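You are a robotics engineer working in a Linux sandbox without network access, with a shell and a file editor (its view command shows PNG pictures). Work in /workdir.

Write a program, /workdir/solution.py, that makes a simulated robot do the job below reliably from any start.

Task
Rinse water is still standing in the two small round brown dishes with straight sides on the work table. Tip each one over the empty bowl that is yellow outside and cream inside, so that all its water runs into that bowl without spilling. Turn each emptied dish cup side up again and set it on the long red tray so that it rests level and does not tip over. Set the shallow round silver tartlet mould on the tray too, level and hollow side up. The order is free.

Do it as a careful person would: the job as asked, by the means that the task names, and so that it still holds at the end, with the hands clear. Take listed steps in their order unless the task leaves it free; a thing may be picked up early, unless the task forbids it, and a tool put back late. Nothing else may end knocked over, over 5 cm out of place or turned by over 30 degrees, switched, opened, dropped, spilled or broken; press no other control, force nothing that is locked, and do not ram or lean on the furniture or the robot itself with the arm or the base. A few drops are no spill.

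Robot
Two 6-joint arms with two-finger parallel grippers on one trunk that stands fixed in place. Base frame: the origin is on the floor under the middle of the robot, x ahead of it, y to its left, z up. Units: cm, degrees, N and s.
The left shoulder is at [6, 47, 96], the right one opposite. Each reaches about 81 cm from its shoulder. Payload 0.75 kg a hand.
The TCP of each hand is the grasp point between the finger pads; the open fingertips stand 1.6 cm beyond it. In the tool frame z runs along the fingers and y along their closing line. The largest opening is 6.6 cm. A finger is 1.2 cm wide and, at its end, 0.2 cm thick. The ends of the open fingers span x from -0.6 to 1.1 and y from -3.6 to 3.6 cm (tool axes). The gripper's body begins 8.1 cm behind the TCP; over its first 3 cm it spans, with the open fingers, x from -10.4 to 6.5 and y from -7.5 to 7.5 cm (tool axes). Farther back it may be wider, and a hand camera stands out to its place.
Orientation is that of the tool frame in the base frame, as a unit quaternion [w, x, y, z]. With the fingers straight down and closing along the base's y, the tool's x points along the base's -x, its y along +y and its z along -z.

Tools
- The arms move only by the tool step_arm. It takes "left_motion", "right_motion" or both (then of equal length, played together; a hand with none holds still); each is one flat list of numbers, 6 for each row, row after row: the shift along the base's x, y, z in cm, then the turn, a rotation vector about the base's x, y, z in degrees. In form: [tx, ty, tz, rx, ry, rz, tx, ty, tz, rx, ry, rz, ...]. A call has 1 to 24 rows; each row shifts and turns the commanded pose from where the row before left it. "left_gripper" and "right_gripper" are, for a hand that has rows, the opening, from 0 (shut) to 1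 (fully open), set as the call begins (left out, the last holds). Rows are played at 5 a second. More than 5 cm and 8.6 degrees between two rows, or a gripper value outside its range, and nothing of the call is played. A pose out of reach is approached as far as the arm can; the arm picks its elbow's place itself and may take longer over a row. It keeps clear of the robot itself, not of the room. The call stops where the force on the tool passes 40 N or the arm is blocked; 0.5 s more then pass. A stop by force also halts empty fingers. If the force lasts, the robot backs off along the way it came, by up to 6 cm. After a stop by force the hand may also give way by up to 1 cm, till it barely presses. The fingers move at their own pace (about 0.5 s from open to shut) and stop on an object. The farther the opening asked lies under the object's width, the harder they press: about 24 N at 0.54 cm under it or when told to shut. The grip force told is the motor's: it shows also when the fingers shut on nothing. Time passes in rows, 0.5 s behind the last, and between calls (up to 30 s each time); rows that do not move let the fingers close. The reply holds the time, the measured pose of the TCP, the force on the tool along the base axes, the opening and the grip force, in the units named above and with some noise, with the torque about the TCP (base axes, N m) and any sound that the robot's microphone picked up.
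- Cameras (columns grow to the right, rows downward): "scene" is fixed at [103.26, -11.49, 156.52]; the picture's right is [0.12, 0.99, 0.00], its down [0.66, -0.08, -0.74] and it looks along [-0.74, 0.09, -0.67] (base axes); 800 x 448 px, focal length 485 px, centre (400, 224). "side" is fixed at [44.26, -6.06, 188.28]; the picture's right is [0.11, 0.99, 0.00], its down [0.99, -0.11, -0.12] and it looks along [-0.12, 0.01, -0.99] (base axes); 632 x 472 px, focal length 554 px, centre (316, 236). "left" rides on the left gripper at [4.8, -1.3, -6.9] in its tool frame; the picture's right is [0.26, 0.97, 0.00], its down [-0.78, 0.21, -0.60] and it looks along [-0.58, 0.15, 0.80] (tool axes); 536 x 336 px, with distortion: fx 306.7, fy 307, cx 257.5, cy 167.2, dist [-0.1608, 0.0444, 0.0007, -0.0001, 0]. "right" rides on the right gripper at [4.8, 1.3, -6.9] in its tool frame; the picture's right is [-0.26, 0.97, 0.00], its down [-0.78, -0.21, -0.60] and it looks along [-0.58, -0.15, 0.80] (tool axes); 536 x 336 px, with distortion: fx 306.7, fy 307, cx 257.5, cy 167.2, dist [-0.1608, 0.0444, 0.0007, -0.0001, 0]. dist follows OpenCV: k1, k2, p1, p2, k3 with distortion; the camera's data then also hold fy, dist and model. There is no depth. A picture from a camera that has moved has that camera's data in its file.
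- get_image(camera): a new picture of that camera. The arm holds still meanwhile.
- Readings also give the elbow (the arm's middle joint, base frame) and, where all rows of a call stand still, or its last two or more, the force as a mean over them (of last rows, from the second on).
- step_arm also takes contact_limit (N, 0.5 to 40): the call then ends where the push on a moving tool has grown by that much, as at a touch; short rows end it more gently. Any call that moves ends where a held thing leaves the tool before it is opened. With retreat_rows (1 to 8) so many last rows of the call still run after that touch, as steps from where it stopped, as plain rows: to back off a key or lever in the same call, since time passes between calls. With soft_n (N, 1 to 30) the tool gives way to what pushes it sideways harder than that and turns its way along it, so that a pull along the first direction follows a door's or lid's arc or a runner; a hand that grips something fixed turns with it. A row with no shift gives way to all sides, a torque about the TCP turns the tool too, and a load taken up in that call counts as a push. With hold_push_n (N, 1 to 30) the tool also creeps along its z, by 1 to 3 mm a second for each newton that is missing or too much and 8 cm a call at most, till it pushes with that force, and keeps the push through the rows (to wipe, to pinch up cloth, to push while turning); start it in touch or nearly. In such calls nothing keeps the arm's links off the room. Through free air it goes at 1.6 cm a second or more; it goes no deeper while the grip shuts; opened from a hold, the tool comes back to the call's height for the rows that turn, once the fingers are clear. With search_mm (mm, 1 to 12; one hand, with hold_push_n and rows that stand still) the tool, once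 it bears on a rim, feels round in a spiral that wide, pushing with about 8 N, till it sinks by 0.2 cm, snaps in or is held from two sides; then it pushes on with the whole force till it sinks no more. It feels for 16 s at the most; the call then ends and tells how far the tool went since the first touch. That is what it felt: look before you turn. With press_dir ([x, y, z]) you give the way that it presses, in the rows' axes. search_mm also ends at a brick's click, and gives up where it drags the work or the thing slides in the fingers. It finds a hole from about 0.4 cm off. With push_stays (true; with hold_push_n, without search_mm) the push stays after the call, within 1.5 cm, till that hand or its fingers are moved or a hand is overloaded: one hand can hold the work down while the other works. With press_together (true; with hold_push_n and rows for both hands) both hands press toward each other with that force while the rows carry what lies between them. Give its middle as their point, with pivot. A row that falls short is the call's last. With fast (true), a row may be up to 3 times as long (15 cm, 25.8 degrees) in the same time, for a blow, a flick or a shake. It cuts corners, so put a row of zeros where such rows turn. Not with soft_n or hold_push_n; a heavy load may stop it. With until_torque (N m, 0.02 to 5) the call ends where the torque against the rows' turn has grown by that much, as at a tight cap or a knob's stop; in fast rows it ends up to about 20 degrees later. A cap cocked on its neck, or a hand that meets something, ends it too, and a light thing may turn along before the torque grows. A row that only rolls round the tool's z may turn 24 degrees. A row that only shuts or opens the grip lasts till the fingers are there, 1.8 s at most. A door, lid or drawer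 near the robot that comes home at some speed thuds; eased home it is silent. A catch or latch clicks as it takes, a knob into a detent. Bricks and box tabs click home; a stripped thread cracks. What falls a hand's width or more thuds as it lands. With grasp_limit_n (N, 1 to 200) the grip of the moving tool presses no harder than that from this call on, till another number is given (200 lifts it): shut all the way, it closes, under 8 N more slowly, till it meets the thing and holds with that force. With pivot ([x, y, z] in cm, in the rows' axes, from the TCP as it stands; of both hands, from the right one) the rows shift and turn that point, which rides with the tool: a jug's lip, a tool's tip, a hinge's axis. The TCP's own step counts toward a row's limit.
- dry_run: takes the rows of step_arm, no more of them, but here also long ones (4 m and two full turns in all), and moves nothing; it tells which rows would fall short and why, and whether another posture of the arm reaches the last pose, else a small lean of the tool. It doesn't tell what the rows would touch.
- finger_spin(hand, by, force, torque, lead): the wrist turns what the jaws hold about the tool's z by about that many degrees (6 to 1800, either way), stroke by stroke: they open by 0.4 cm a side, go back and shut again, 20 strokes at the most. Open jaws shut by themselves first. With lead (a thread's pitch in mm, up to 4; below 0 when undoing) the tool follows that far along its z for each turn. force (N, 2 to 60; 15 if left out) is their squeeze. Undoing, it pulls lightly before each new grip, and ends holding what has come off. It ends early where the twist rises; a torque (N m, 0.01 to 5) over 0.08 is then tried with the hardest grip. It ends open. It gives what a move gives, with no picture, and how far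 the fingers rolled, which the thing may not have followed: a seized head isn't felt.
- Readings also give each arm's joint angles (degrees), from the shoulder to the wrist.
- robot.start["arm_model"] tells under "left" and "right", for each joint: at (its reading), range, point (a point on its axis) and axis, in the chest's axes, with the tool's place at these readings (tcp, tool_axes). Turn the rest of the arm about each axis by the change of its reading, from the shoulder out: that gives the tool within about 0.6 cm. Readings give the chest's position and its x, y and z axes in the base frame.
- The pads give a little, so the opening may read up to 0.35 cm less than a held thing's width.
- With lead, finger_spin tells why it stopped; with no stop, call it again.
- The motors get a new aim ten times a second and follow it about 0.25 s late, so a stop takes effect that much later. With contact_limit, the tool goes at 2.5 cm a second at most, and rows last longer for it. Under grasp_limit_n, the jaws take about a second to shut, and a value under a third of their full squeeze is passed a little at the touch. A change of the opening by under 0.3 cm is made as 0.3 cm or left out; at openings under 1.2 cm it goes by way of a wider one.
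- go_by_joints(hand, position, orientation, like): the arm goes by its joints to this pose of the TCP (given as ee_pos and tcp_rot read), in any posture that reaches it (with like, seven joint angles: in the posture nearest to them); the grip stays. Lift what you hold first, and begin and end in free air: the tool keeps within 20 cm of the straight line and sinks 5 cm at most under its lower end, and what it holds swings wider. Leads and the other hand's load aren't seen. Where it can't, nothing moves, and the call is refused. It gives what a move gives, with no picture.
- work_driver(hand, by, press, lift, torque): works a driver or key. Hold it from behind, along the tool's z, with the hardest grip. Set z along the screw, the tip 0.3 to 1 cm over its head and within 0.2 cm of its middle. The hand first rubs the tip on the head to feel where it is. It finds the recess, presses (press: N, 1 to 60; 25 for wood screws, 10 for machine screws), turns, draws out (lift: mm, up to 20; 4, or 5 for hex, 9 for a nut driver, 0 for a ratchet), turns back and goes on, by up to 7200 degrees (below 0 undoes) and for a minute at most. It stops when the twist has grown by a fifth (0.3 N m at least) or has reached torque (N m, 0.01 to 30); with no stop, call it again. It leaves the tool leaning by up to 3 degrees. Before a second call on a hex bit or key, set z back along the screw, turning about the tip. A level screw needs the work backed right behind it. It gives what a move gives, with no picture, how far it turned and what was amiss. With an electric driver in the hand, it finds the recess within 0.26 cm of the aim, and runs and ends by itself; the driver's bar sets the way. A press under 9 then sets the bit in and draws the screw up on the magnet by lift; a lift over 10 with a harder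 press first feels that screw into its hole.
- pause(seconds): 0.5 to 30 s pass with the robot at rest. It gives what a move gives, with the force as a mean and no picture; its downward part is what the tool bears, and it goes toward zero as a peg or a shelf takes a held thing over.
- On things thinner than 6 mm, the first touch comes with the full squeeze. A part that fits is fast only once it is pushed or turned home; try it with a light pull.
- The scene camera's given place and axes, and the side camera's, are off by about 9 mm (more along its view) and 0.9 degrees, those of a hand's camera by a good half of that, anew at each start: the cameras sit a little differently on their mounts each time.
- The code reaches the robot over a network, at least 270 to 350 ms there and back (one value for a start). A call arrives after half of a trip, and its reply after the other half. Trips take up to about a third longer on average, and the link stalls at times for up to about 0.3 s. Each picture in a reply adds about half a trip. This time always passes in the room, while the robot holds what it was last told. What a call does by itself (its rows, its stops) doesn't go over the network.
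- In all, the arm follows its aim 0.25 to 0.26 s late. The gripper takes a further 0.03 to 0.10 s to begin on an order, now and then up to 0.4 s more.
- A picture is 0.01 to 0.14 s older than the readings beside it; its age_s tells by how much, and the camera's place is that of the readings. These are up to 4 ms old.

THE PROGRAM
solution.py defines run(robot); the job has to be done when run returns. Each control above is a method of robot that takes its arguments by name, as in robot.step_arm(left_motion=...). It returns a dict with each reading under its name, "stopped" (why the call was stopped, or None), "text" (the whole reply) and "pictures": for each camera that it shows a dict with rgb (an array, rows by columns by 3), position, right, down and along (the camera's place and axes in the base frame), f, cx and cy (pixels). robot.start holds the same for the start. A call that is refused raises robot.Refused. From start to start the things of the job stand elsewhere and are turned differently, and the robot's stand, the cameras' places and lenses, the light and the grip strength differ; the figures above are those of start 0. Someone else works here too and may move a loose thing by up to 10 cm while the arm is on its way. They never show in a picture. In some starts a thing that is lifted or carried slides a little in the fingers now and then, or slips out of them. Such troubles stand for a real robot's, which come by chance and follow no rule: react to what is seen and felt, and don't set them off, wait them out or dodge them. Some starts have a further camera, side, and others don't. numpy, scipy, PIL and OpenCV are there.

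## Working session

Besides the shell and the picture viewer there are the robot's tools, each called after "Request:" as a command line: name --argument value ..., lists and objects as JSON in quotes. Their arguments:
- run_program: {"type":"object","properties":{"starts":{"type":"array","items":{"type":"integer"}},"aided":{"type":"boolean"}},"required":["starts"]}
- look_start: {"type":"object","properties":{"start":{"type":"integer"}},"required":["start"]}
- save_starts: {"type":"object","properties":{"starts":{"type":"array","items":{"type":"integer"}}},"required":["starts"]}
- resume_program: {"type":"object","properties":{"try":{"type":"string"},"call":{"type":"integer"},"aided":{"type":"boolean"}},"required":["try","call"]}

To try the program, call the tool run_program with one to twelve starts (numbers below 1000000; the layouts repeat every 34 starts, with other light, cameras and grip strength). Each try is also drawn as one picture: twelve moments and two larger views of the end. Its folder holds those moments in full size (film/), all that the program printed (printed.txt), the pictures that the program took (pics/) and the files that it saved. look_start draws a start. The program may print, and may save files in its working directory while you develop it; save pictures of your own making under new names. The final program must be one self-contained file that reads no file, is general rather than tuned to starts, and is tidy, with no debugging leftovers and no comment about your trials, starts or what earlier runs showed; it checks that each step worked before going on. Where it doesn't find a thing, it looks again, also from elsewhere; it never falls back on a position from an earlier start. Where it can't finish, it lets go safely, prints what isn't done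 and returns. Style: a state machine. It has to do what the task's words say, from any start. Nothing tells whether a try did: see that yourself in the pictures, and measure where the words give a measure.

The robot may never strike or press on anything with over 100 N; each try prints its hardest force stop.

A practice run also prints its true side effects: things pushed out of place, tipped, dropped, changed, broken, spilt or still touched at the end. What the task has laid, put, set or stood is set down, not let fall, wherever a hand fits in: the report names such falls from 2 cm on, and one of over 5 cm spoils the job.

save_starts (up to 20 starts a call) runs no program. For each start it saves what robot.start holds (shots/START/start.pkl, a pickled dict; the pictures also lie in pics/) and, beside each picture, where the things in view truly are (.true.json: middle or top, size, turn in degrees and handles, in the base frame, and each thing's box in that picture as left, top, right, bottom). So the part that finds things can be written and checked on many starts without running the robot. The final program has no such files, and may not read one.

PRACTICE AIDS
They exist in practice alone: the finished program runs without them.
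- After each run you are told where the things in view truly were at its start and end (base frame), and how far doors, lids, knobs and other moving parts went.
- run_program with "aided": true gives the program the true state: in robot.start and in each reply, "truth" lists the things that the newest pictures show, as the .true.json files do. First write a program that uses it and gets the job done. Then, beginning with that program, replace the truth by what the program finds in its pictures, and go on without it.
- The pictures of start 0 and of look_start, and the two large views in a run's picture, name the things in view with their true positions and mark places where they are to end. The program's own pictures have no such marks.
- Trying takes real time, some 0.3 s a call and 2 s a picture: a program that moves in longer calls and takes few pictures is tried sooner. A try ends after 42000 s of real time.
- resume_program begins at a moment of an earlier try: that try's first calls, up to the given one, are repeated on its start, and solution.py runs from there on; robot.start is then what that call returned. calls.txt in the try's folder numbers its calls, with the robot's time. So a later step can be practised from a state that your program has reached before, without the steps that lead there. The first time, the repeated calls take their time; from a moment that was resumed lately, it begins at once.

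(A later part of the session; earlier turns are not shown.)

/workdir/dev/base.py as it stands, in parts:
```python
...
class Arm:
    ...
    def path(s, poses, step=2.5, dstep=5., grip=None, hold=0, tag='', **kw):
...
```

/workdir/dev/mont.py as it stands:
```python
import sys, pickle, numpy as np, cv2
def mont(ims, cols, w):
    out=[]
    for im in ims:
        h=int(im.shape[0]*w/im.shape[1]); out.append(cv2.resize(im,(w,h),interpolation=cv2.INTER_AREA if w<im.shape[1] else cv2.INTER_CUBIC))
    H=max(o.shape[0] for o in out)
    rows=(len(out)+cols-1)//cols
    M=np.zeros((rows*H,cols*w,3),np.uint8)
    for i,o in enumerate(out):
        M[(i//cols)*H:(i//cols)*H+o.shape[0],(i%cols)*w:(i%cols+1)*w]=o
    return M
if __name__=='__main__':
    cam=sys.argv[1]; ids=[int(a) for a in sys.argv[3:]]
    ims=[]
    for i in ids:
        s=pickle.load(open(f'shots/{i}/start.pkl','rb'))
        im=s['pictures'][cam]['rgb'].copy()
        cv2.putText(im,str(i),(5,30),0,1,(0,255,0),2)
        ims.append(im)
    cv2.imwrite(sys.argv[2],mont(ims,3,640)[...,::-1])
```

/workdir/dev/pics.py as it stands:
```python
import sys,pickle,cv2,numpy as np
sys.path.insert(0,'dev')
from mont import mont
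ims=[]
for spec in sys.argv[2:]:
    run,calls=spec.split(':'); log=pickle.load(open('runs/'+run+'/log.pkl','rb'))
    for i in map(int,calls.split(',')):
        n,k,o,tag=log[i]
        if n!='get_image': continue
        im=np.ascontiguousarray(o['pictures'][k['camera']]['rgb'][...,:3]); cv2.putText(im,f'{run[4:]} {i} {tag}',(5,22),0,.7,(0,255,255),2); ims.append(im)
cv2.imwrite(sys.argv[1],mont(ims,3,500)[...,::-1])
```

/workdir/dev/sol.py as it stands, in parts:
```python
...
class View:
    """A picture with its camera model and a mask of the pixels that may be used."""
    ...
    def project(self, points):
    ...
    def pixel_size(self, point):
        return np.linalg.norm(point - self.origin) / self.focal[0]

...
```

```bash
cd /workdir && for r in 223 217; do echo == $r; grep -v nudge runs/011_start$r/debug.txt | cut -c1-220; done; ls runs/011_start217; cat dev/calls.py
```

```text
== 223
[0s #1] survey
    [('bowl', [36.3, -11.9], ''), ('dish', [35.5, -38.1], 'wet'), ('mould', [42.7, 32.8], ''), ('dish', [36.0, 15.1], 'wet')] [54.5 -1.7]
[0s #3] plan
    left mould grip y [-0.91  0.    0.42] z [-0.42  0.   -0.91]
[6s #4] approach
    measure #5 mould m 1.60 [41.9 32.6 81.9] moved [-0.8 -0.2  0. ] tilt 0.7 skew [ 0.6 -1.  -0.4] mount [ 0.48 -0.    0.35] 0.72 err [-0.5 -0.6 -0. ]
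[10s #8] line_up
    fit_standing #9 m 2.69 d(tool) [-0.15  0.43  0.17] dtilt 0.2 tilt 0 gap 3.2 err [-0.  -0.7 -0.2] true [42.4, 33.2, 81.0] 0
[16s #10] grasp
    hold #12 [0.5 0.5 0.7 0.6 0.6] tilt 2 gap 0.0 err [ 1.2 -0.2 -2.9] true [41.0, 32.8, 83.6] 59
[21s #13] lift
    hold #14 [2.  2.3 2.4 2.3 2.1] tilt 3 gap 0.0 err [-1.8 -0.8  2.6] true [43.6, 33.7, 81.0] 0
[24s #15] over_tray
    hold #16 [0.8 0.7 0.6 0.6 0.4] tilt 2 gap 0.0 err [  9.4 -17.7   3.7] true [43.6, 33.7, 81.0] 0
>>> over_tray: the mould is not in the fingers
[28s #17] recover
[39s #20] survey
    [('bowl', [35.4, -11.5], ''), ('dish', [34.7, -38.3], 'wet'), ('mould', [53.0, 16.0], ''), ('dish', [35.3, 15.0], 'wet')] [53.7 -1.9]
[39s #22] plan
    left mould grip y [ 0.91  0.   -0.42] z [-0.42  0.   -0.91]
[39s #22] approach
>>> approach: the mould is not where it was seen
[50s #26] recover
[55s #27] survey
    [('bowl', [35.4, -11.5], ''), ('dish', [34.7, -38.3], 'wet'), ('mould', [43.1, 33.2], ''), ('dish', [35.3, 15.0], 'wet')] [53.7 -1.9]
[55s #29] plan
    left mould grip y [-0.91  0.    0.42] z [-0.42  0.   -0.91]
[55s #29] approach
    measure #30 mould m 2.23 [43.1 32.9 81.9] moved [-0.  -0.3  0. ] tilt 0.3 skew [ 0.9 -1.4 -0.6] mount [ 0.48 -0.    0.35] 0.72 err [-0.5 -0.8 -0. ]
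[62s #33] line_up
    fit_standing #34 m 2.68 d(tool) [-0.    0.47  0.21] dtilt 0.4 tilt 0 gap 3.2 err [-0.  -0.7 -0.2] true [43.6, 33.7, 81.0] 0
    fit_standing #36 m 2.62 d(tool) [ 0.06  0.05 -0.  ] dtilt 0.5 tilt 1 gap 3.2 err [ 0.  -0.6 -0.2] true [43.6, 33.7, 81.0] 0
[71s #37] grasp
    hold #43 [2.6 2.1 1.8 0.6 0.5] tilt 1 gap 0.59 err [ 0.4  0.2 -0.3] true [43.6, 32.7, 81.0] 1
[82s #44] lift
    hold #45 [2.5 2.  1.8 0.4 0.4] tilt 3 gap 0.59 err [ 0.5  0.3 -0.3] true [42.8, 33.0, 83.9] 2
[85s #46] over_tray
    hold #47 [3.4 2.7 2.5 1.2 0.3] tilt 3 gap 0.59 err [ 0.6 -0.1 -0.2] true [52.4, 16.2, 85.0] 1
[88s #50] place
[113s #64] inspect
    measure #65 mould m 2.84 [52.2 15.3 82.1] moved [-1.5 -0.  -0.2] tilt 0.1 skew [ 0.8 -1.6 -0.7] mount [ 0.48 -0.    0.35] 0.72 err [-0.6 -0.3 -0.2]
[115s #66] survey
    [('bowl', [35.4, -11.6], ''), ('dish', [34.7, -38.4], 'wet'), ('mould', [52.2, 15.3], 'placed'), ('dish', [35.8, 14.2], 'wet')] [53.5 -1.9]
[115s #68] plan
    right dish grip y [ 1.    0.   -0.07] z [-0.06 -0.53 -0.85]
[124s #69] sight_bowl
    measure #70 bowl m 2.32 [ 34.1 -11.   86.1] moved [-1.3  0.6  0. ] tilt 0.8 skew [-1.2  0.4  0.7] mount [ 1.01  0.2  -0.32] 0.69 err [-1.3 -0.  -0. ]
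[129s #73] approach
    measure #74 dish m 1.71 [35.1 15.1 84.3] moved [ 0.4 -0.1  0.1] tilt 0.4 skew [-1.7  0.1  1.1] mount [ 1.01  0.2  -0.32] 0.69 wet True err [-0.6 -0.2  0.1]
[136s #77] line_up
    fit_standing #78 m 1.86 d(tool) [-0.31 -0.52  0.07] dtilt 0.8 tilt 1 gap 4.41 err [-0.1  0.1  0.2] true [35.7, 15.3, 82.1] 0
    fit_standing #80 m 1.98 d(tool) [ 0.01 -0.14 -0.04] dtilt 1.0 tilt 1 gap 4.41 err [0.1 0.  0.2] true [35.7, 15.3, 82.1] 0
[146s #81] grasp
    hold #83 [2.1 1.8 0.6 0.8 0.8] tilt 1 gap 0.55 err [0.7 0.1 0.2] true [35.2, 15.2, 82.1] 0
[151s #84] lift
    hold #85 [1.8 1.7 0.6 0.7 0.8] tilt 4 gap 0.55 err [0.6 0.2 0.1] true [34.9, 14.9, 84.1] 3
[154s #86] over_bowl
    hold #87 [2.  1.3 0.8 0.8 0.6] tilt 3 gap 0.47 err [ 0.6 -0.3 -0.1] true [28.9, -9.6, 90.7] 2
[159s #90] pour
    hold #91 [2.  1.6 0.8 1.  0.9] tilt 19 gap 0.47 err [ 0.7 -0.3 -0.1] true [28.3, -9.6, 91.3] 17
    hold #93 [2.1 1.8 1.5 0.7 0.7] tilt 68 gap 0.47 err [ 0.5  0.  -0.2] true [29.4, -10.2, 93.3] 66
    hold #96 [2.  1.6 0.8 0.3 0.8] tilt 3 gap 0.47 err [ 0.6 -0.3  0. ] true [29.0, -9.6, 90.7] 2
[181s #97] over_tray
    hold #98 [2.  1.7 0.9 0.8 0.8] tilt 1 gap 0.43 err [ 0.6 -0.5  0.1] true [52.2, -8.1, 86.0] 3
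[185s #101] place
[204s #111] inspect
    measure #112 dish m 2.41 [52.  -7.7 84.6] moved [-1.2  0.5 -0. ] tilt 0.2 skew [-1.9 -0.2  1.2] mount [ 1.01  0.2  -0.32] 0.69 wet False err [-0.6  0.1 -0. ]
[205s #113] survey
    [('bowl', [34.1, -11.0], ''), ('dish', [34.3, -38.2], 'wet'), ('mould', [52.2, 15.3], 'placed'), ('dish', [52.0, -7.7], 'placed')] [53.2 -1.6]
[205s #115] plan
    right dish grip y [ 1.    0.   -0.07] z [-0.06 -0.37 -0.92]
[205s #115] approach
    measure #116 dish m 1.99 [ 34.4 -37.4  84.2] moved [0.2 0.8 0. ] tilt 0.2 skew [-1.8  0.2  1.1] mount [ 1.01  0.2  -0.32] 0.69 wet True err [-0.7  0.4  0. ]
[214s #119] line_up
    fit_standing #120 m 2.19 d(tool) [-0.12 -0.64 -0.  ] dtilt 0.6 tilt 1 gap 4.41 err [-0.   0.3  0. ] true [35.1, -37.8, 82.1] 0
[221s #121] grasp
    hold #123 [2.  1.3 0.6 0.6 0.9] tilt 1 gap 0.7 err [ 0.3 -0.1 -0.1] true [34.6, -37.4, 82.1] 0
[226s #124] lift
    hold #125 [2.1 1.7 1.3 0.8 1. ] tilt 3 gap 0.66 err [0.3 0.  0. ] true [34.0, -37.7, 85.1] 5
[230s #126] over_bowl
    hold #127 [2.  1.5 1.1 0.6 1. ] tilt 1 gap 0.66 err [ 0.5 -0.4 -0. ] true [29.4, -8.8, 91.8] 4
[235s #130] pour
    hold #131 [1.9 1.5 1.2 1.2 1. ] tilt 18 gap 0.66 err [ 0.5 -0.4  0. ] true [28.9, -8.6, 91.2] 20
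    hold #133 [2.3 2.  1.6 0.8 0.5] tilt 69 gap 0.66 err [ 0.5 -0.1 -0. ] true [29.7, -9.2, 92.9] 70
    hold #136 [2.  1.5 1.2 0.5 0.6] tilt 2 gap 0.66 err [ 0.5 -0.3 -0. ] true [29.5, -8.7, 91.2] 4
[257s #137] over_tray
    hold #138 [2.1 1.6 1.4 0.9 0.8] tilt 1 gap 0.66 err [ 0.3 -0.4  0.1] true [52.3, -19.1, 85.6] 4
[262s #141] place
[283s #153] inspect
    measure #154 dish m 2.53 [ 52.7 -18.4  84.6] moved [-0.9  0.6 -0. ] tilt 0.2 skew [-1.4 -0.   1. ] mount [ 1.01  0.2  -0.32] 0.69 wet False err [-0.5  0.2 -0. ]
[285s #155] survey
    [('bowl', [34.1, -11.0], ''), ('dish', [52.7, -18.4], 'placed'), ('mould', [52.2, 15.3], 'placed'), ('dish', [52.0, -7.7], 'placed')] [53.2 -1.2]
[285s #157] clear_hands
[293s #158] survey
    [('bowl', [34.1, -11.0], ''), ('dish', [52.7, -18.4], 'placed'), ('mould', [52.2, 15.3], 'placed'), ('dish', [52.0, -7.7], 'placed')] [53.2 -1.2]
>>> Done: both dishes are emptied and on the tray with the mould.
== 217
[0s #1] survey
    [('bowl', [35.8, -3.0], ''), ('mould', [44.5, 38.2], ''), ('dish', [38.8, -35.0], 'wet'), ('dish', [34.7, 20.3], 'wet')] [53.8 -2.4]
[0s #3] plan
    left mould grip y [-0.91  0.    0.42] z [-0.42  0.   -0.91]
[6s #4] approach
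    measure #5 mould m 2.21 [45.1 39.5 81.9] moved [0.6 1.3 0. ] tilt 0.4 skew [ 0.4 -0.6 -0.2] mount [ 0.75 -0.47 -0.38] 0.69 err [-0.   0.2 -0. ]
[10s #8] line_up
    fit_standing #9 m 2.60 d(tool) [-0.04  0.39  0.  ] dtilt 0.9 tilt 1 gap 3.21 err [ 0.3  0.3 -0.2] true [45.1, 39.3, 81.0] 0
    fit_standing #11 m 2.63 d(tool) [ 0.04 -0.01 -0.  ] dtilt 0.5 tilt 1 gap 3.21 err [ 0.3  0.3 -0.2] true [45.1, 39.3, 81.0] 0
[18s #12] grasp
    hold #18 [2.4 2.  1.8 0.3 0.3] tilt 1 gap 0.57 err [ 0.7  1.1 -0.2] true [45.2, 38.3, 81.0] 1
[29s #19] lift
    hold #20 [1.9 1.8 1.4 1.3 0.4] tilt 3 gap 0.15 err [0.7 1.2 0.1] true [44.2, 38.6, 83.4] 4
[32s #21] over_tray
    hold #22 [2.6 2.5 2.1 2.  0.1] tilt 2 gap 0.15 err [ 1.1  0.5 -0.2] true [52.7, 16.7, 84.7] 3
[36s #25] place
[58s #37] inspect
    measure #38 mould m 2.62 [53.7 15.6 81.9] moved [-1.1 -0.3 -0.4] tilt 0.5 skew [-0.4 -0.2 -0.1] mount [ 0.75 -0.47 -0.38] 0.69 err [-0.   0.  -0.5]
[60s #39] survey
    [('bowl', [36.4, -1.8], ''), ('mould', [53.7, 15.6], 'placed'), ('dish', [39.4, -33.7], 'wet'), ('dish', [35.7, 22.4], 'wet')] [54.5 -1.3]
[60s #41] plan
    left dish grip y [-1.    0.    0.07] z [-0.06  0.53 -0.85]
[60s #41] sight_bowl
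    measure #42 bowl m 2.23 [36.1 -1.7 86.1] moved [-0.3  0.   0. ] tilt 0.6 skew [ 0.5 -0.5 -0.7] mount [ 0.75 -0.47 -0.38] 0.69 err [ 0.2  0.4 -0. ]
[67s #45] approach
    measure #46 dish m 1.04 [35.7 21.9 84.2] moved [0.5 0.3 0. ] tilt 0.8 skew [ 1.4  0.6 -1.1] mount [ 0.75 -0.47 -0.38] 0.69 wet True err [0.6 0.4 0. ]
[73s #49] line_up
    fit_standing #50 m 2.19 d(tool) [-0.06  0.01 -0.08] dtilt 1.3 tilt 1 gap 4.44 err [0.6 0.4 0.1] true [35.1, 21.5, 82.1] 0
[80s #51] grasp
    hold #53 [1.5 1.  0.6 0.6 0.8] tilt 0 gap 0.48 err [ 0.8  0.7 -0.1] true [34.8, 21.2, 82.3] 3
[86s #54] lift
    hold #55 [1.4 1.4 0.4 0.5 0.6] tilt 2 gap 0.48 err [ 0.7  0.7 -0.2] true [34.7, 21.4, 84.8] 3
[89s #56] over_bowl
    hold #57 [1.9 1.7 0.4 0.8 0.8] tilt 1 gap 0.48 err [ 0.8  0.4 -0.6] true [31.2, -3.8, 93.2] 3
[94s #60] pour
    hold #61 [1.8 1.7 0.9 1.  1. ] tilt 18 gap 0.48 err [ 0.5  0.4 -0.8] true [30.8, -4.5, 92.3] 15
    hold #63 [1.9 1.8 1.2 0.4 0.7] tilt 68 gap 0.48 err [-0.1  0.  -0.6] true [32.4, -3.5, 93.8] 64
    hold #66 [1.9 1.6 1.1 0.4 1. ] tilt 2 gap 0.39 err [ 0.6  0.6 -0.5] true [31.1, -4.0, 92.3] 5
[116s #67] over_tray
    hold #68 [1.3 1.5 1.2 0.6 0.5] tilt 2 gap 0.33 err [ 0.3  0.6 -0.3] true [53.4, 3.6, 85.6] 7
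[120s #71] place
[144s #84] inspect
    measure #85 dish m 1.93 [54.3  2.8 84.3] moved [-0.4 -0.4 -0.3] tilt 0.6 skew [ 1.  -0.4 -1. ] mount [ 0.75 -0.47 -0.38] 0.69 wet False err [-0.1  0.1 -0.3]
[146s #86] survey
    [('bowl', [36.1, -1.7], ''), ('mould', [53.7, 15.6], 'placed'), ('dish', [39.5, -33.6], 'wet'), ('dish', [54.3, 2.8], 'placed')] [54.7 -1. ]
[146s #88] plan
    right dish grip y [ 1.    0.   -0.07] z [-0.06 -0.37 -0.92]
[154s #89] sight_bowl
    measure #90 bowl m 2.90 [35.1 -1.8 86.6] moved [-1.  -0.1  0.5] tilt 0.2 skew [ 0.2  0.4 -0.1] mount [ 0.68  0.08 -0.03] 0.70 err [-0.8  0.3  0.5]
[159s #93] approach
    measure #94 dish m 2.00 [ 39.1 -33.4  84.2] moved [0.2 0.2 0. ] tilt 0.3 skew [-0.1  0.9 -0. ] mount [ 0.68  0.08 -0.03] 0.70 wet True err [-0.3  0.4  0. ]
[166s #97] line_up
    fit_standing #98 m 2.12 d(tool) [-0.16 -0.38 -0.01] dtilt 0.5 tilt 0 gap 4.41 err [-0.1  0.  -0.1] true [39.4, -33.8, 82.1] 0
[172s #99] grasp
    hold #101 [1.9 1.5 0.7 0.8 0.9] tilt 1 gap 0.72 err [-0.3 -0.4 -0.3] true [39.7, -33.5, 82.2] 2
[178s #102] lift
    hold #103 [2.  1.5 0.5 0.7 0.8] tilt 2 gap 0.72 err [-0.3 -0.3 -0.4] true [39.3, -33.7, 85.0] 3
[181s #104] over_bowl
   !! 104 stopped in row 7 (right hand): the held thing left the tool; the commanded pose is now the measured one ['stopped in row 7 (right hand): the held thing left the tool; the commanded pose is now the measured one'
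>>> over_bowl: stopped in row 7 (right hand): the held thing left the tool; the commanded pose is now the measured one
[184s #105] recover
[192s #108] survey
    [('bowl', [35.1, -1.8], ''), ('mould', [53.7, 15.6], 'placed'), ('dish', [37.1, -26.0], 'wet'), ('dish', [54.3, 2.8], 'placed')] [54.1 -1. ]
[192s #110] plan
    right dish grip y [ 1.    0.   -0.07] z [-0.06 -0.53 -0.85]
[192s #110] approach
    measure #111 dish m 2.18 [ 36.9 -26.3  84.2] moved [-0.2 -0.3  0. ] tilt 0.2 skew [-0.2  0.6  0.1] mount [ 0.68  0.08 -0.03] 0.70 wet True err [-0.7  0.   0. ]
[199s #114] line_up
    fit_standing #115 m 2.08 d(tool) [-0.34 -0.24 -0.03] dtilt 1.0 tilt 1 gap 4.41 err [-0.4 -0.2 -0.2] true [37.6, -26.3, 82.1] 0
[205s #116] grasp
    hold #118 [1.7 1.4 0.8 1.1 1.1] tilt 1 gap 0.48 err [ 0.  -0.5 -0.4] true [37.4, -25.8, 82.2] 1
[210s #119] lift
    hold #120 [2.  1.6 0.8 0.9 0.9] tilt 2 gap 0.48 err [ 0.1 -0.5 -0.4] true [37.0, -26.2, 84.9] 3
[214s #121] over_bowl
    hold #122 [1.3 1.2 1.3 1.8 2.3] tilt 1 gap 0.3 err [ 0.3 -0.   3. ] true [30.6, -0.9, 89.7] 6
[219s #125] pour
    hold #126 [1.4 1.2 1.  2.  2.6] tilt 18 gap 0.3 err [ 1.4 -0.2  3. ] true [29.7, -0.4, 92.0] 24
    hold #128 [0.6 0.4 0.4 1.7 2.5] tilt 68 gap 0.3 err [ 3.2 -0.7  1.1] true [30.2, -0.7, 93.3] 73
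   !! 130 stopped in row 16 (right hand): the held thing left the tool; the commanded pose is now the measured one ['heard: thud, thud', 'stopped in row 16 (right hand): the held thing left the tool; the commanded pose i
>>> pour: stopped in row 16 (right hand): the held thing left the tool; the commanded pose is now the measured one
[241s #131] recover
[250s #134] survey
    [('bowl', [35.1, -1.8], ''), ('mould', [53.7, 15.6], 'placed'), ('dish', [31.4, -0.3], ''), ('dish', [54.3, 2.8], 'placed')] [54.  -1.2]
[250s #136] plan
    right dish grip y [ 1.    0.   -0.07] z [-0.06 -0.37 -0.92]
[250s #136] approach
>>> approach: the dish is not where it was seen
[261s #140] recover
[267s #141] survey
    [('bowl', [35.1, -1.8], ''), ('mould', [53.7, 15.6], 'placed'), ('dish', [31.4, -0.3], 'lost'), ('dish', [54.3, 2.8], 'placed')] [54.  -1.2]
[267s #143] search
[291s #152] survey
    [('bowl', [35.1, -1.8], ''), ('mould', [53.7, 15.6], 'placed'), ('dish', [48.0, 17.0], ''), ('dish', [54.3, 2.8], 'placed')] [54.  -1.1]
[291s #154] plan
>>> neither arm has a way to handle the dish
    right dish grip y [ 1.    0.   -0.07] z [-0.06 -0.37 -0.92]
[291s #154] survey
    [('bowl', [35.1, -1.8], ''), ('mould', [53.7, 15.6], 'placed'), ('dish', [48.0, 17.0], ''), ('dish', [54.3, 2.8], 'placed')] [54.  -1.1]
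>>> Not done: a dish is not on the tray
calls.txt
debug.txt
film
film.png
fits.pkl
log.pkl
pics
printed.txt
solution.py
import sys, pickle, numpy as np
log=pickle.load(open(sys.argv[1]+'/log.pkl','rb')); a,b=int(sys.argv[2]),int(sys.argv[3])
for i in range(a,b+1):
    n,k,o,tag=log[i]
    if n!='step_arm': print(i,tag,n,k); continue
    s='left' if 'left_motion' in k else 'right'; m=np.reshape(k[s+'_motion'],(-1,6))
    tr=[(t['name'][:3],t['centre'],t['tilt']) for t in o.get('truth') or [] if t['name'].startswith(sys.argv[4] if len(sys.argv)>4 else '#')]
    print(i,tag,s[0],f"t{o['t']}",len(m),m.sum(0).round(1),o[s+'_ee_pos'],'F',o[s+'_wrist_force'],'g',o[s+'_finger_gap'],o[s+'_finger_force'],'q',np.round(o[s+'_joint angles']).astype(int),tr,(o['stopped'] or '')[:60])
```

View /workdir/runs/011_start210/film.png

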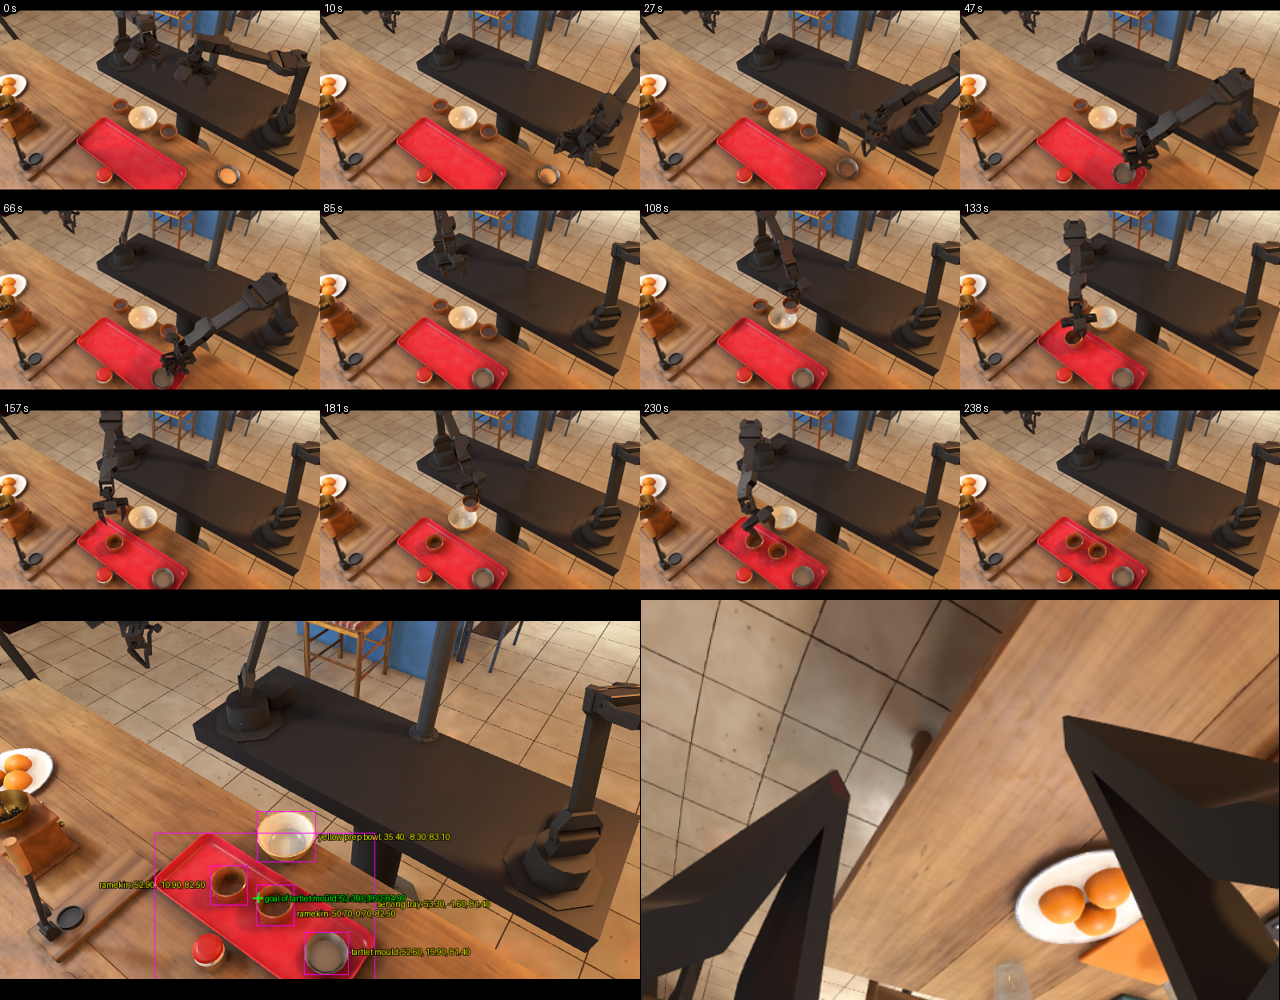

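```bash
cd /workdir && for r in 211 212 223 214; do echo == $r; grep -A9 "#1[0-9]\] grasp\|#[89]\] grasp" runs/011_start$r/debug.txt | head -12 | cut -c1-200;  grep -B4 -m1 "\] grasp" runs/011_start$r/debug.txt | cut -c1-200; done; ls runs/011_start210/film
```

```text
== 211
[16s #10] grasp
      nudge [ 1.54 -0.73 -2.15] -> z 82.82 lag [-0.39  0.43  0.93] Fz 11.6
      nudge [-0.  -0.  -0.3] -> z 82.79 lag [-0.13  0.36  1.2 ] Fz 13.9
    hold #13 [1.5 0.8 0.8 0.8 0.8] tilt 1 gap 0.0 err [-1.2  1.2 -0.5] true [57.6, 33.8, 81.0] 0
[22s #14] lift
      nudge [0.   0.   4.56] -> z 84.63 lag [-0.8   0.31 -1.52] Fz -9.6
    hold #15 [1.3 1.4 1.4 1.4 1. ] tilt 2 gap 0.0 err [-1.9  1.3  1.9] true [57.6, 33.8, 81.0] 0
>>> lift: the mould is not in the fingers
[25s #16] recover
      nudge [-2.47  1.32  5.2 ] -> z 90.48 lag [-0.06  0.08 -0.87] Fz -5.2
[6s #4] approach
    measure #5 mould m 1.39 [55.6 35.  81.9] moved [-0.5 -0.5  0. ] tilt 0.7 skew [-1.3  0.5 -0.2] mount [-0.51 -0.04 -0.46] 0.75 err [-0.2  0.1 -0. ]
[10s #8] line_up
    fit_standing #9 m 2.23 d(tool) [-0.14 -0.18  0.31] dtilt 1.7 tilt 2 gap 3.2 err [ 0.2  0.1 -0.6] true [55.8, 34.9, 81.0] 0
[16s #10] grasp
== 212
[15s #10] grasp
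      nudge [ 0.54 -1.45 -2.1 ] -> z 82.65 lag [-0.16  0.4   1.13] Fz 15.2
    hold #12 [0.6 0.7 0.7 0.7 0.7] tilt 1 gap 0.0 err [ 0.5 -1.6 -3.3] true [45.0, 33.9, 83.6] 63
[20s #13] lift
      nudge [0.   0.   4.18] -> z 84.96 lag [-0.72  0.38 -0.74] Fz -9.3
    hold #14 [1.6 1.7 1.6 1.7 1.8] tilt 1 gap 0.0 err [-1.7  0.7  2.2] true [46.8, 31.7, 81.0] 0
>>> lift: the mould is not in the fingers
[23s #15] recover
      nudge [-1.99  1.93  5.9 ] -> z 91.05 lag [-0.51  0.18 -0.55] Fz -8.0
[31s #18] survey
[6s #4] approach
    measure #5 mould m 1.55 [45.7 32.9 81.9] moved [ 0.5 -0.6  0. ] tilt 0.4 skew [-0.5  0.6 -0.3] mount [0.05 0.14 0.29] 0.68 err [-0.3  0.2 -0. ]
[9s #8] line_up
    fit_standing #9 m 2.08 d(tool) [ 0.58 -0.27  0.06] dtilt 0.1 tilt 0 gap 3.21 err [-0.6 -0.4 -0.7] true [46.0, 32.7, 81.0] 0
[15s #10] grasp
== 223
[16s #10] grasp
      nudge [ 1.53 -0.1  -2.61] -> z 82.88 lag [-0.33  0.29  1.27] Fz 16.8
    hold #12 [0.5 0.5 0.7 0.6 0.6] tilt 2 gap 0.0 err [ 1.2 -0.2 -2.9] true [41.0, 32.8, 83.6] 59
[21s #13] lift
      nudge [0.   0.   4.35] -> z 85.31 lag [-0.81  0.53 -0.65] Fz -11.7
    hold #14 [2.  2.3 2.4 2.3 2.1] tilt 3 gap 0.0 err [-1.8 -0.8  2.6] true [43.6, 33.7, 81.0] 0
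[24s #15] over_tray
    hold #16 [0.8 0.7 0.6 0.6 0.4] tilt 2 gap 0.0 err [  9.4 -17.7   3.7] true [43.6, 33.7, 81.0] 0
>>> over_tray: the mould is not in the fingers
[28s #17] recover
[6s #4] approach
    measure #5 mould m 1.60 [41.9 32.6 81.9] moved [-0.8 -0.2  0. ] tilt 0.7 skew [ 0.6 -1.  -0.4] mount [ 0.48 -0.    0.35] 0.72 err [-0.5 -0.6 -0. ]
[10s #8] line_up
    fit_standing #9 m 2.69 d(tool) [-0.15  0.43  0.17] dtilt 0.2 tilt 0 gap 3.2 err [-0.  -0.7 -0.2] true [42.4, 33.2, 81.0] 0
[16s #10] grasp
== 214
[20s #13] grasp
      nudge [ 0.9  -1.05 -2.07] -> z 82.88 lag [-0.26  0.18  1.06] Fz 17.6
    hold #15 [1.5 1.4 1.5 1.4 1.2] tilt 1 gap 0.0 err [ 1.2 -1.3 -0.2] true [36.8, 39.8, 81.0] 0
[25s #16] lift
      nudge [0.   0.   4.23] -> z 85.71 lag [-0.86  0.23 -0.34] Fz -10.5
    hold #17 [0.6 0.7 0.8 0.8 0.8] tilt 1 gap 0.0 err [ 1.  -1.4  3. ] true [36.6, 39.9, 81.0] 0
>>> lift: the mould is not in the fingers
[28s #18] recover
      nudge [-2.13  1.85  6.25] -> z 92.03 lag [-0.52  0.02 -0.27] Fz -10.8
[36s #21] survey
[11s #8] approach
    measure #9 mould m 2.21 [38.  38.7 81.9] moved [0. 0. 0.] tilt 0.1 skew [-0.4  0.1 -0. ] mount [-0.46 -0.    0.28] 0.77 err [-0.2  0.1 -0. ]
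[15s #11] line_up
    fit_standing #12 m 2.24 d(tool) [ 0.04 -0.43 -0.13] dtilt 0.3 tilt 0 gap 3.2 err [-0.  -0.2 -0.2] true [38.2, 38.6, 81.0] 0
[20s #13] grasp
00_0s.png
01_10s.png
02_27s.png
03_47s.png
04_66s.png
05_85s.png
06_108s.png
07_133s.png
08_157s.png
09_181s.png
10_230s.png
11_238s.png
```

```bash
cd /workdir && diff <(sed -n '/def line_up/,/def lift/p' src_v2/e_job.py) <(sed -n '/def line_up/,/def lift/p' src/e_job.py); diff src_v2/a_head.py src/a_head.py; diff <(sed -n '/def pouring/,/def pick/p' src_v2/d_arm.py) <(sed -n '/def pouring/,/def pick/p' src/d_arm.py);  diff <(sed -n '/def pour(/,/def over_tray/p' src_v2/e_job.py) <(sed -n '/def pour(/,/def over_tray/p' src/e_job.py); grep -h -A1 "\] grasp" runs/01[01]_*/debug.txt | grep nudge | awk '{ if ($0 ~ /z 8[12]\./) print }' | cut -c1-120 | head -70
```

```text
6c6
<         arm.follow([goal.shifted(-3.0 * goal.axis), goal], speed=8.0, gap=PICK_GAPS[shape] + 1.2, rest=2)
---
>         arm.follow([goal.shifted(-3.0 * goal.axis), goal], speed=8.0, gap=max(PICK_GAPS[shape], 3.2), rest=2)
9c9
<             if match < 1.25 * shape.least_match or np.linalg.norm(pose.p - self.standing.p) > 2.0:
---
>             if match < shape.least_match or np.linalg.norm(pose.p - self.standing.p) > 2.0:
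33,34c33,35
<         self.holding, self.first_grip = True, self.grip
<         self.check_hold()
---
>         self.grip = self.grip.shifted((arm.tool.p[2] - goal.p[2]) * UP)
>         self.holding, self.slid = True, 0
>         self.first_matches = self.hold_matches()
50c50
< PICK_GAPS = {DISH: 3.0, MOULD: 2.0}
---
> PICK_GAPS = {DISH: 4.4, MOULD: 2.0}
53,54c53,55
< CARRY_HEIGHT = 3.8
< SAG = 1.8
---
> SLIDES = np.arange(0.0, 2.5, 0.6)
> CARRY_HEIGHT = 2.3
> SAG = ((35.0, 50.0, 58.0, 70.0), (1.3, 1.9, 3.0, 3.3))  # reaches, and how far the tool may hang below its aim at each
58c59,61
< LIP_OVER_BOWL = ((0.0, 30.0, 60.0, 90.0, 110.0), (7.2, 5.2, 4.2, 4.2, 5.0))  # tilts, and the lip's height at each
---
> POUR_TILTS = (0.0, 30.0, 60.0, 90.0, 110.0)
> LIP_HEIGHTS = (6.2, 4.0, 3.1, 3.1, 3.9)
> SAG_SHARES = (1.0, 0.9, 0.5, 0.5, 0.5)
1,20c1,6
< def pouring(bowl, yaw, tilt):
<     """A dish's pose when it is tipped away from the fingers with its lip over the bowl's middle."""
<     lip = upright(bowl + np.interp(tilt, *LIP_OVER_BOWL) * UP, yaw) @ Pose(np.array([0.5, 0.0, 0.0]))
<     return lip @ Pose(np.zeros(3), turn([0.0, -tilt, 0.0])) @ Pose(np.array([DISH.rim, 0.0, 0.0]))
< 
< 
< class Planner:
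<     """Rates the ways in which one arm can take, tip and set down one thing among the others."""
< 
<     def __init__(self, arm, thing, scene):
<         self.arm, self.thing, self.scene = arm, thing, scene
<         self.others = [t for t in scene.things if t is not thing]
< 
<     def effort(self, tools, gap, others=None):
<         room = clearance(tools, hand_points(gap), self.others if others is None else others, self.scene.tray)
<         return self.arm.strain(tools) + np.minimum(burden(room, 2.2, 0.0), 10 - 5 * np.minimum(room, 0))
< 
<     def overhang(self, tools):
<         """A mild cost for a wrist that leans away from its shoulder, toward the rest of the table."""
<         return (angle_between(tools.axis * FLAT, (tools.p - self.arm.shoulder) * FLAT) / 90.0) ** 2
---
>     def pouring(self, yaw, tilt):
>         """A dish's pose when it is tipped away from the fingers with its lip over the bowl's middle."""
>         bowl = self.scene.bowl.centre
>         height = np.interp(tilt, POUR_TILTS, LIP_HEIGHTS + np.multiply(SAG_SHARES, self.arm.sag(bowl)))
>         lip = upright(bowl + height * UP, yaw) @ Pose(np.array([0.5, 0.0, 0.0]))
>         return lip @ Pose(np.zeros(3), turn([0.0, -tilt, 0.0])) @ Pose(np.array([DISH.rim, 0.0, 0.0]))
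      nudge [ 0.62  0.22 -1.76] -> z 82.40 lag [-0.62  0.1   0.14] Fz 3.3
      nudge [ 0.57 -0.22 -1.76] -> z 82.00 lag [-0.68  0.47  0.29] Fz 4.8
      nudge [ 1.12  1.61 -4.54] -> z 82.73 lag [-0.76 -0.5   0.38] Fz 4.6
      nudge [ 0.65  0.2  -1.56] -> z 82.69 lag [-0.56  0.35  0.46] Fz 5.6
      nudge [ 0.39 -0.42 -2.87] -> z 82.60 lag [0.   0.27 0.98] Fz 6.5
      nudge [ 1.5  -0.59 -1.58] -> z 82.82 lag [-0.58  0.43  0.36] Fz 4.5
      nudge [ 0.44 -0.08 -1.52] -> z 81.70 lag [-0.74  0.12  0.21] Fz 5.4
      nudge [ 2.73 -1.38 -3.44] -> z 82.82 lag [-0.75  0.28 -0.11] Fz 1.9
      nudge [ 0.59 -1.08 -1.96] -> z 82.23 lag [-0.49  0.29  0.23] Fz 5.5
      nudge [ 0.43 -0.52 -1.65] -> z 81.85 lag [-0.05  0.16  0.65] Fz 6.1
      nudge [ 0.26 -0.16 -2.09] -> z 82.65 lag [0.   0.12 0.61] Fz 7.1
      nudge [ 1.1  -0.28 -2.03] -> z 82.92 lag [-0.69  0.32  0.5 ] Fz 6.0
      nudge [ 1.43 -0.56 -2.11] -> z 82.35 lag [-0.61  0.35  0.27] Fz 5.1
      nudge [ 1.7   1.77 -3.5 ] -> z 82.62 lag [-0.78 -0.35  0.43] Fz 4.2
      nudge [ 1.51 -0.52 -1.76] -> z 82.62 lag [-0.54  0.46  0.36] Fz 4.8
      nudge [ 0.99  0.7  -2.54] -> z 82.43 lag [-0.08 -0.06  0.74] Fz 7.3
      nudge [ 1.54 -0.73 -2.15] -> z 82.82 lag [-0.39  0.43  0.93] Fz 11.6
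      nudge [ 1.33 -0.3  -1.58] -> z 82.58 lag [-0.62  0.23  0.05] Fz 4.0
      nudge [ 2.94  0.32 -4.24] -> z 82.69 lag [-0.44  0.52  0.17] Fz 6.1
      nudge [ 0.54 -1.45 -2.1 ] -> z 82.65 lag [-0.16  0.4   1.13] Fz 15.2
      nudge [ 0.68  0.19 -1.69] -> z 82.78 lag [-0.86  0.36  0.26] Fz 4.3
      nudge [ 0.45 -2.38 -3.23] -> z 82.90 lag [-0.65  0.59  0.2 ] Fz 5.7
      nudge [ 0.98  1.55 -4.55] -> z 82.98 lag [-0.63 -0.47  0.39] Fz 5.1
      nudge [ 0.9  -1.05 -2.07] -> z 82.88 lag [-0.26  0.18  1.06] Fz 17.6
      nudge [ 1.1   0.16 -2.04] -> z 82.66 lag [-0.32  0.38  0.52] Fz 6.9
      nudge [ 0.7   0.08 -1.63] -> z 82.61 lag [-0.79  0.2   0.15] Fz 4.3
      nudge [ 0.59  0.23 -1.71] -> z 82.75 lag [-0.52  0.27  0.44] Fz 5.6
      nudge [ 2.31 -0.03 -4.45] -> z 82.88 lag [-0.58 -0.46  0.49] Fz 5.4
      nudge [ 2.82  0.27 -3.77] -> z 82.95 lag [-0.15 -0.24  0.44] Fz 5.9
      nudge [ 0.6  -0.21 -1.93] -> z 82.80 lag [-0.51 -0.01  0.42] Fz 4.8
      nudge [ 2.29  0.33 -4.37] -> z 82.91 lag [-0.63 -0.32  0.46] Fz 4.9
      nudge [ 1.57  0.71 -2.04] -> z 82.22 lag [-0.82  0.17  0.33] Fz 4.6
      nudge [ 2.99 -1.1  -3.43] -> z 82.67 lag [-0.49  0.68  0.22] Fz 6.0
      nudge [ 0.32 -1.46 -2.25] -> z 81.99 lag [0.06 0.1  0.68] Fz 6.9
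      nudge [ 2.03  0.51 -4.78] -> z 82.83 lag [-0.57 -0.47  0.67] Fz 5.9
      nudge [ 1.53 -0.1  -2.61] -> z 82.88 lag [-0.33  0.29  1.27] Fz 16.8
      nudge [ 0.74  0.19 -1.63] -> z 82.62 lag [-0.53  0.28  0.55] Fz 5.7
      nudge [ 0.76 -0.34 -2.88] -> z 82.14 lag [-0.46  0.28  0.61] Fz 6.4
      nudge [ 1.53  1.45 -4.72] -> z 82.82 lag [-0.57 -0.42  0.4 ] Fz 4.9
      nudge [ 0.32  0.07 -1.41] -> z 81.90 lag [-0.6   0.19  0.14] Fz 4.8
```

```bash
cd /workdir && python dev/pics.py view/a.jpg 011_start210:58,61,63,66,96,99,101,104,106 
```

```text
(no output)
```

View /workdir/view/a.jpg

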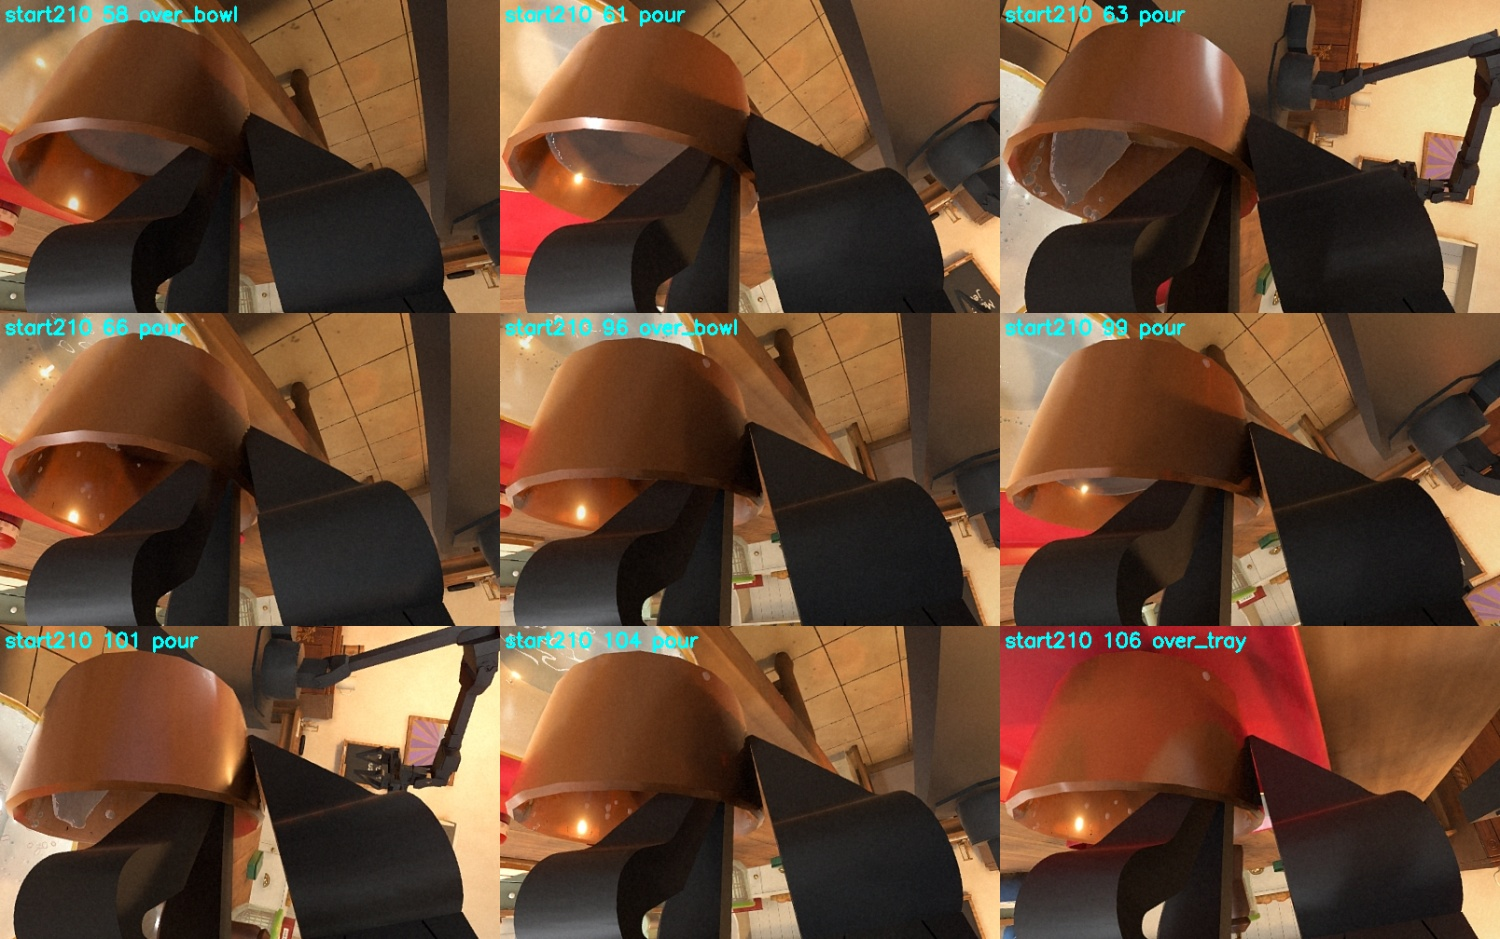

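```bash
cd /workdir && cat > dev/crop.py <<'EOF'
# zoom of fixed-camera pictures round a world point: out.jpg x y radius run:calls ...
import sys,pickle,cv2,numpy as np
sys.path.insert(0,'dev')
from sol import View
from mont import mont
ims=[]; p=np.array([float(sys.argv[2]),float(sys.argv[3]),80.]); R=float(sys.argv[4])
for spec in sys.argv[5:]:
    run,calls=spec.split(':'); log=pickle.load(open('runs/'+run+'/log.pkl','rb'))
    for i in map(int,calls.split(',')):
        n,k,o,tag=log[i]
        if n!='get_image': continue
        v=View(o['pictures'][k['camera']]); c=v.project(p); r=R/v.pixel_size(p); s=350/r
        im=cv2.warpAffine(v.rgb,np.float32([[s,0,350-s*c[0]],[0,s,350-s*c[1]]]),(700,700),flags=cv2.INTER_CUBIC)
        cv2.putText(im,f'{run[4:]} {i} {tag}',(5,22),0,.7,(0,255,255),2); ims.append(im)
cv2.imwrite(sys.argv[1],mont(ims,3,600)[...,::-1])
EOF
python dev/crop.py view/a.jpg 36 -8 24 011_start210:49,84,125 011_start212:62,102,151; python dev/pics.py view/b.jpg 011_start210:86,89 011_start212:106,110,114 011_start223:116,120,127,136
```

```text
(no output)
```

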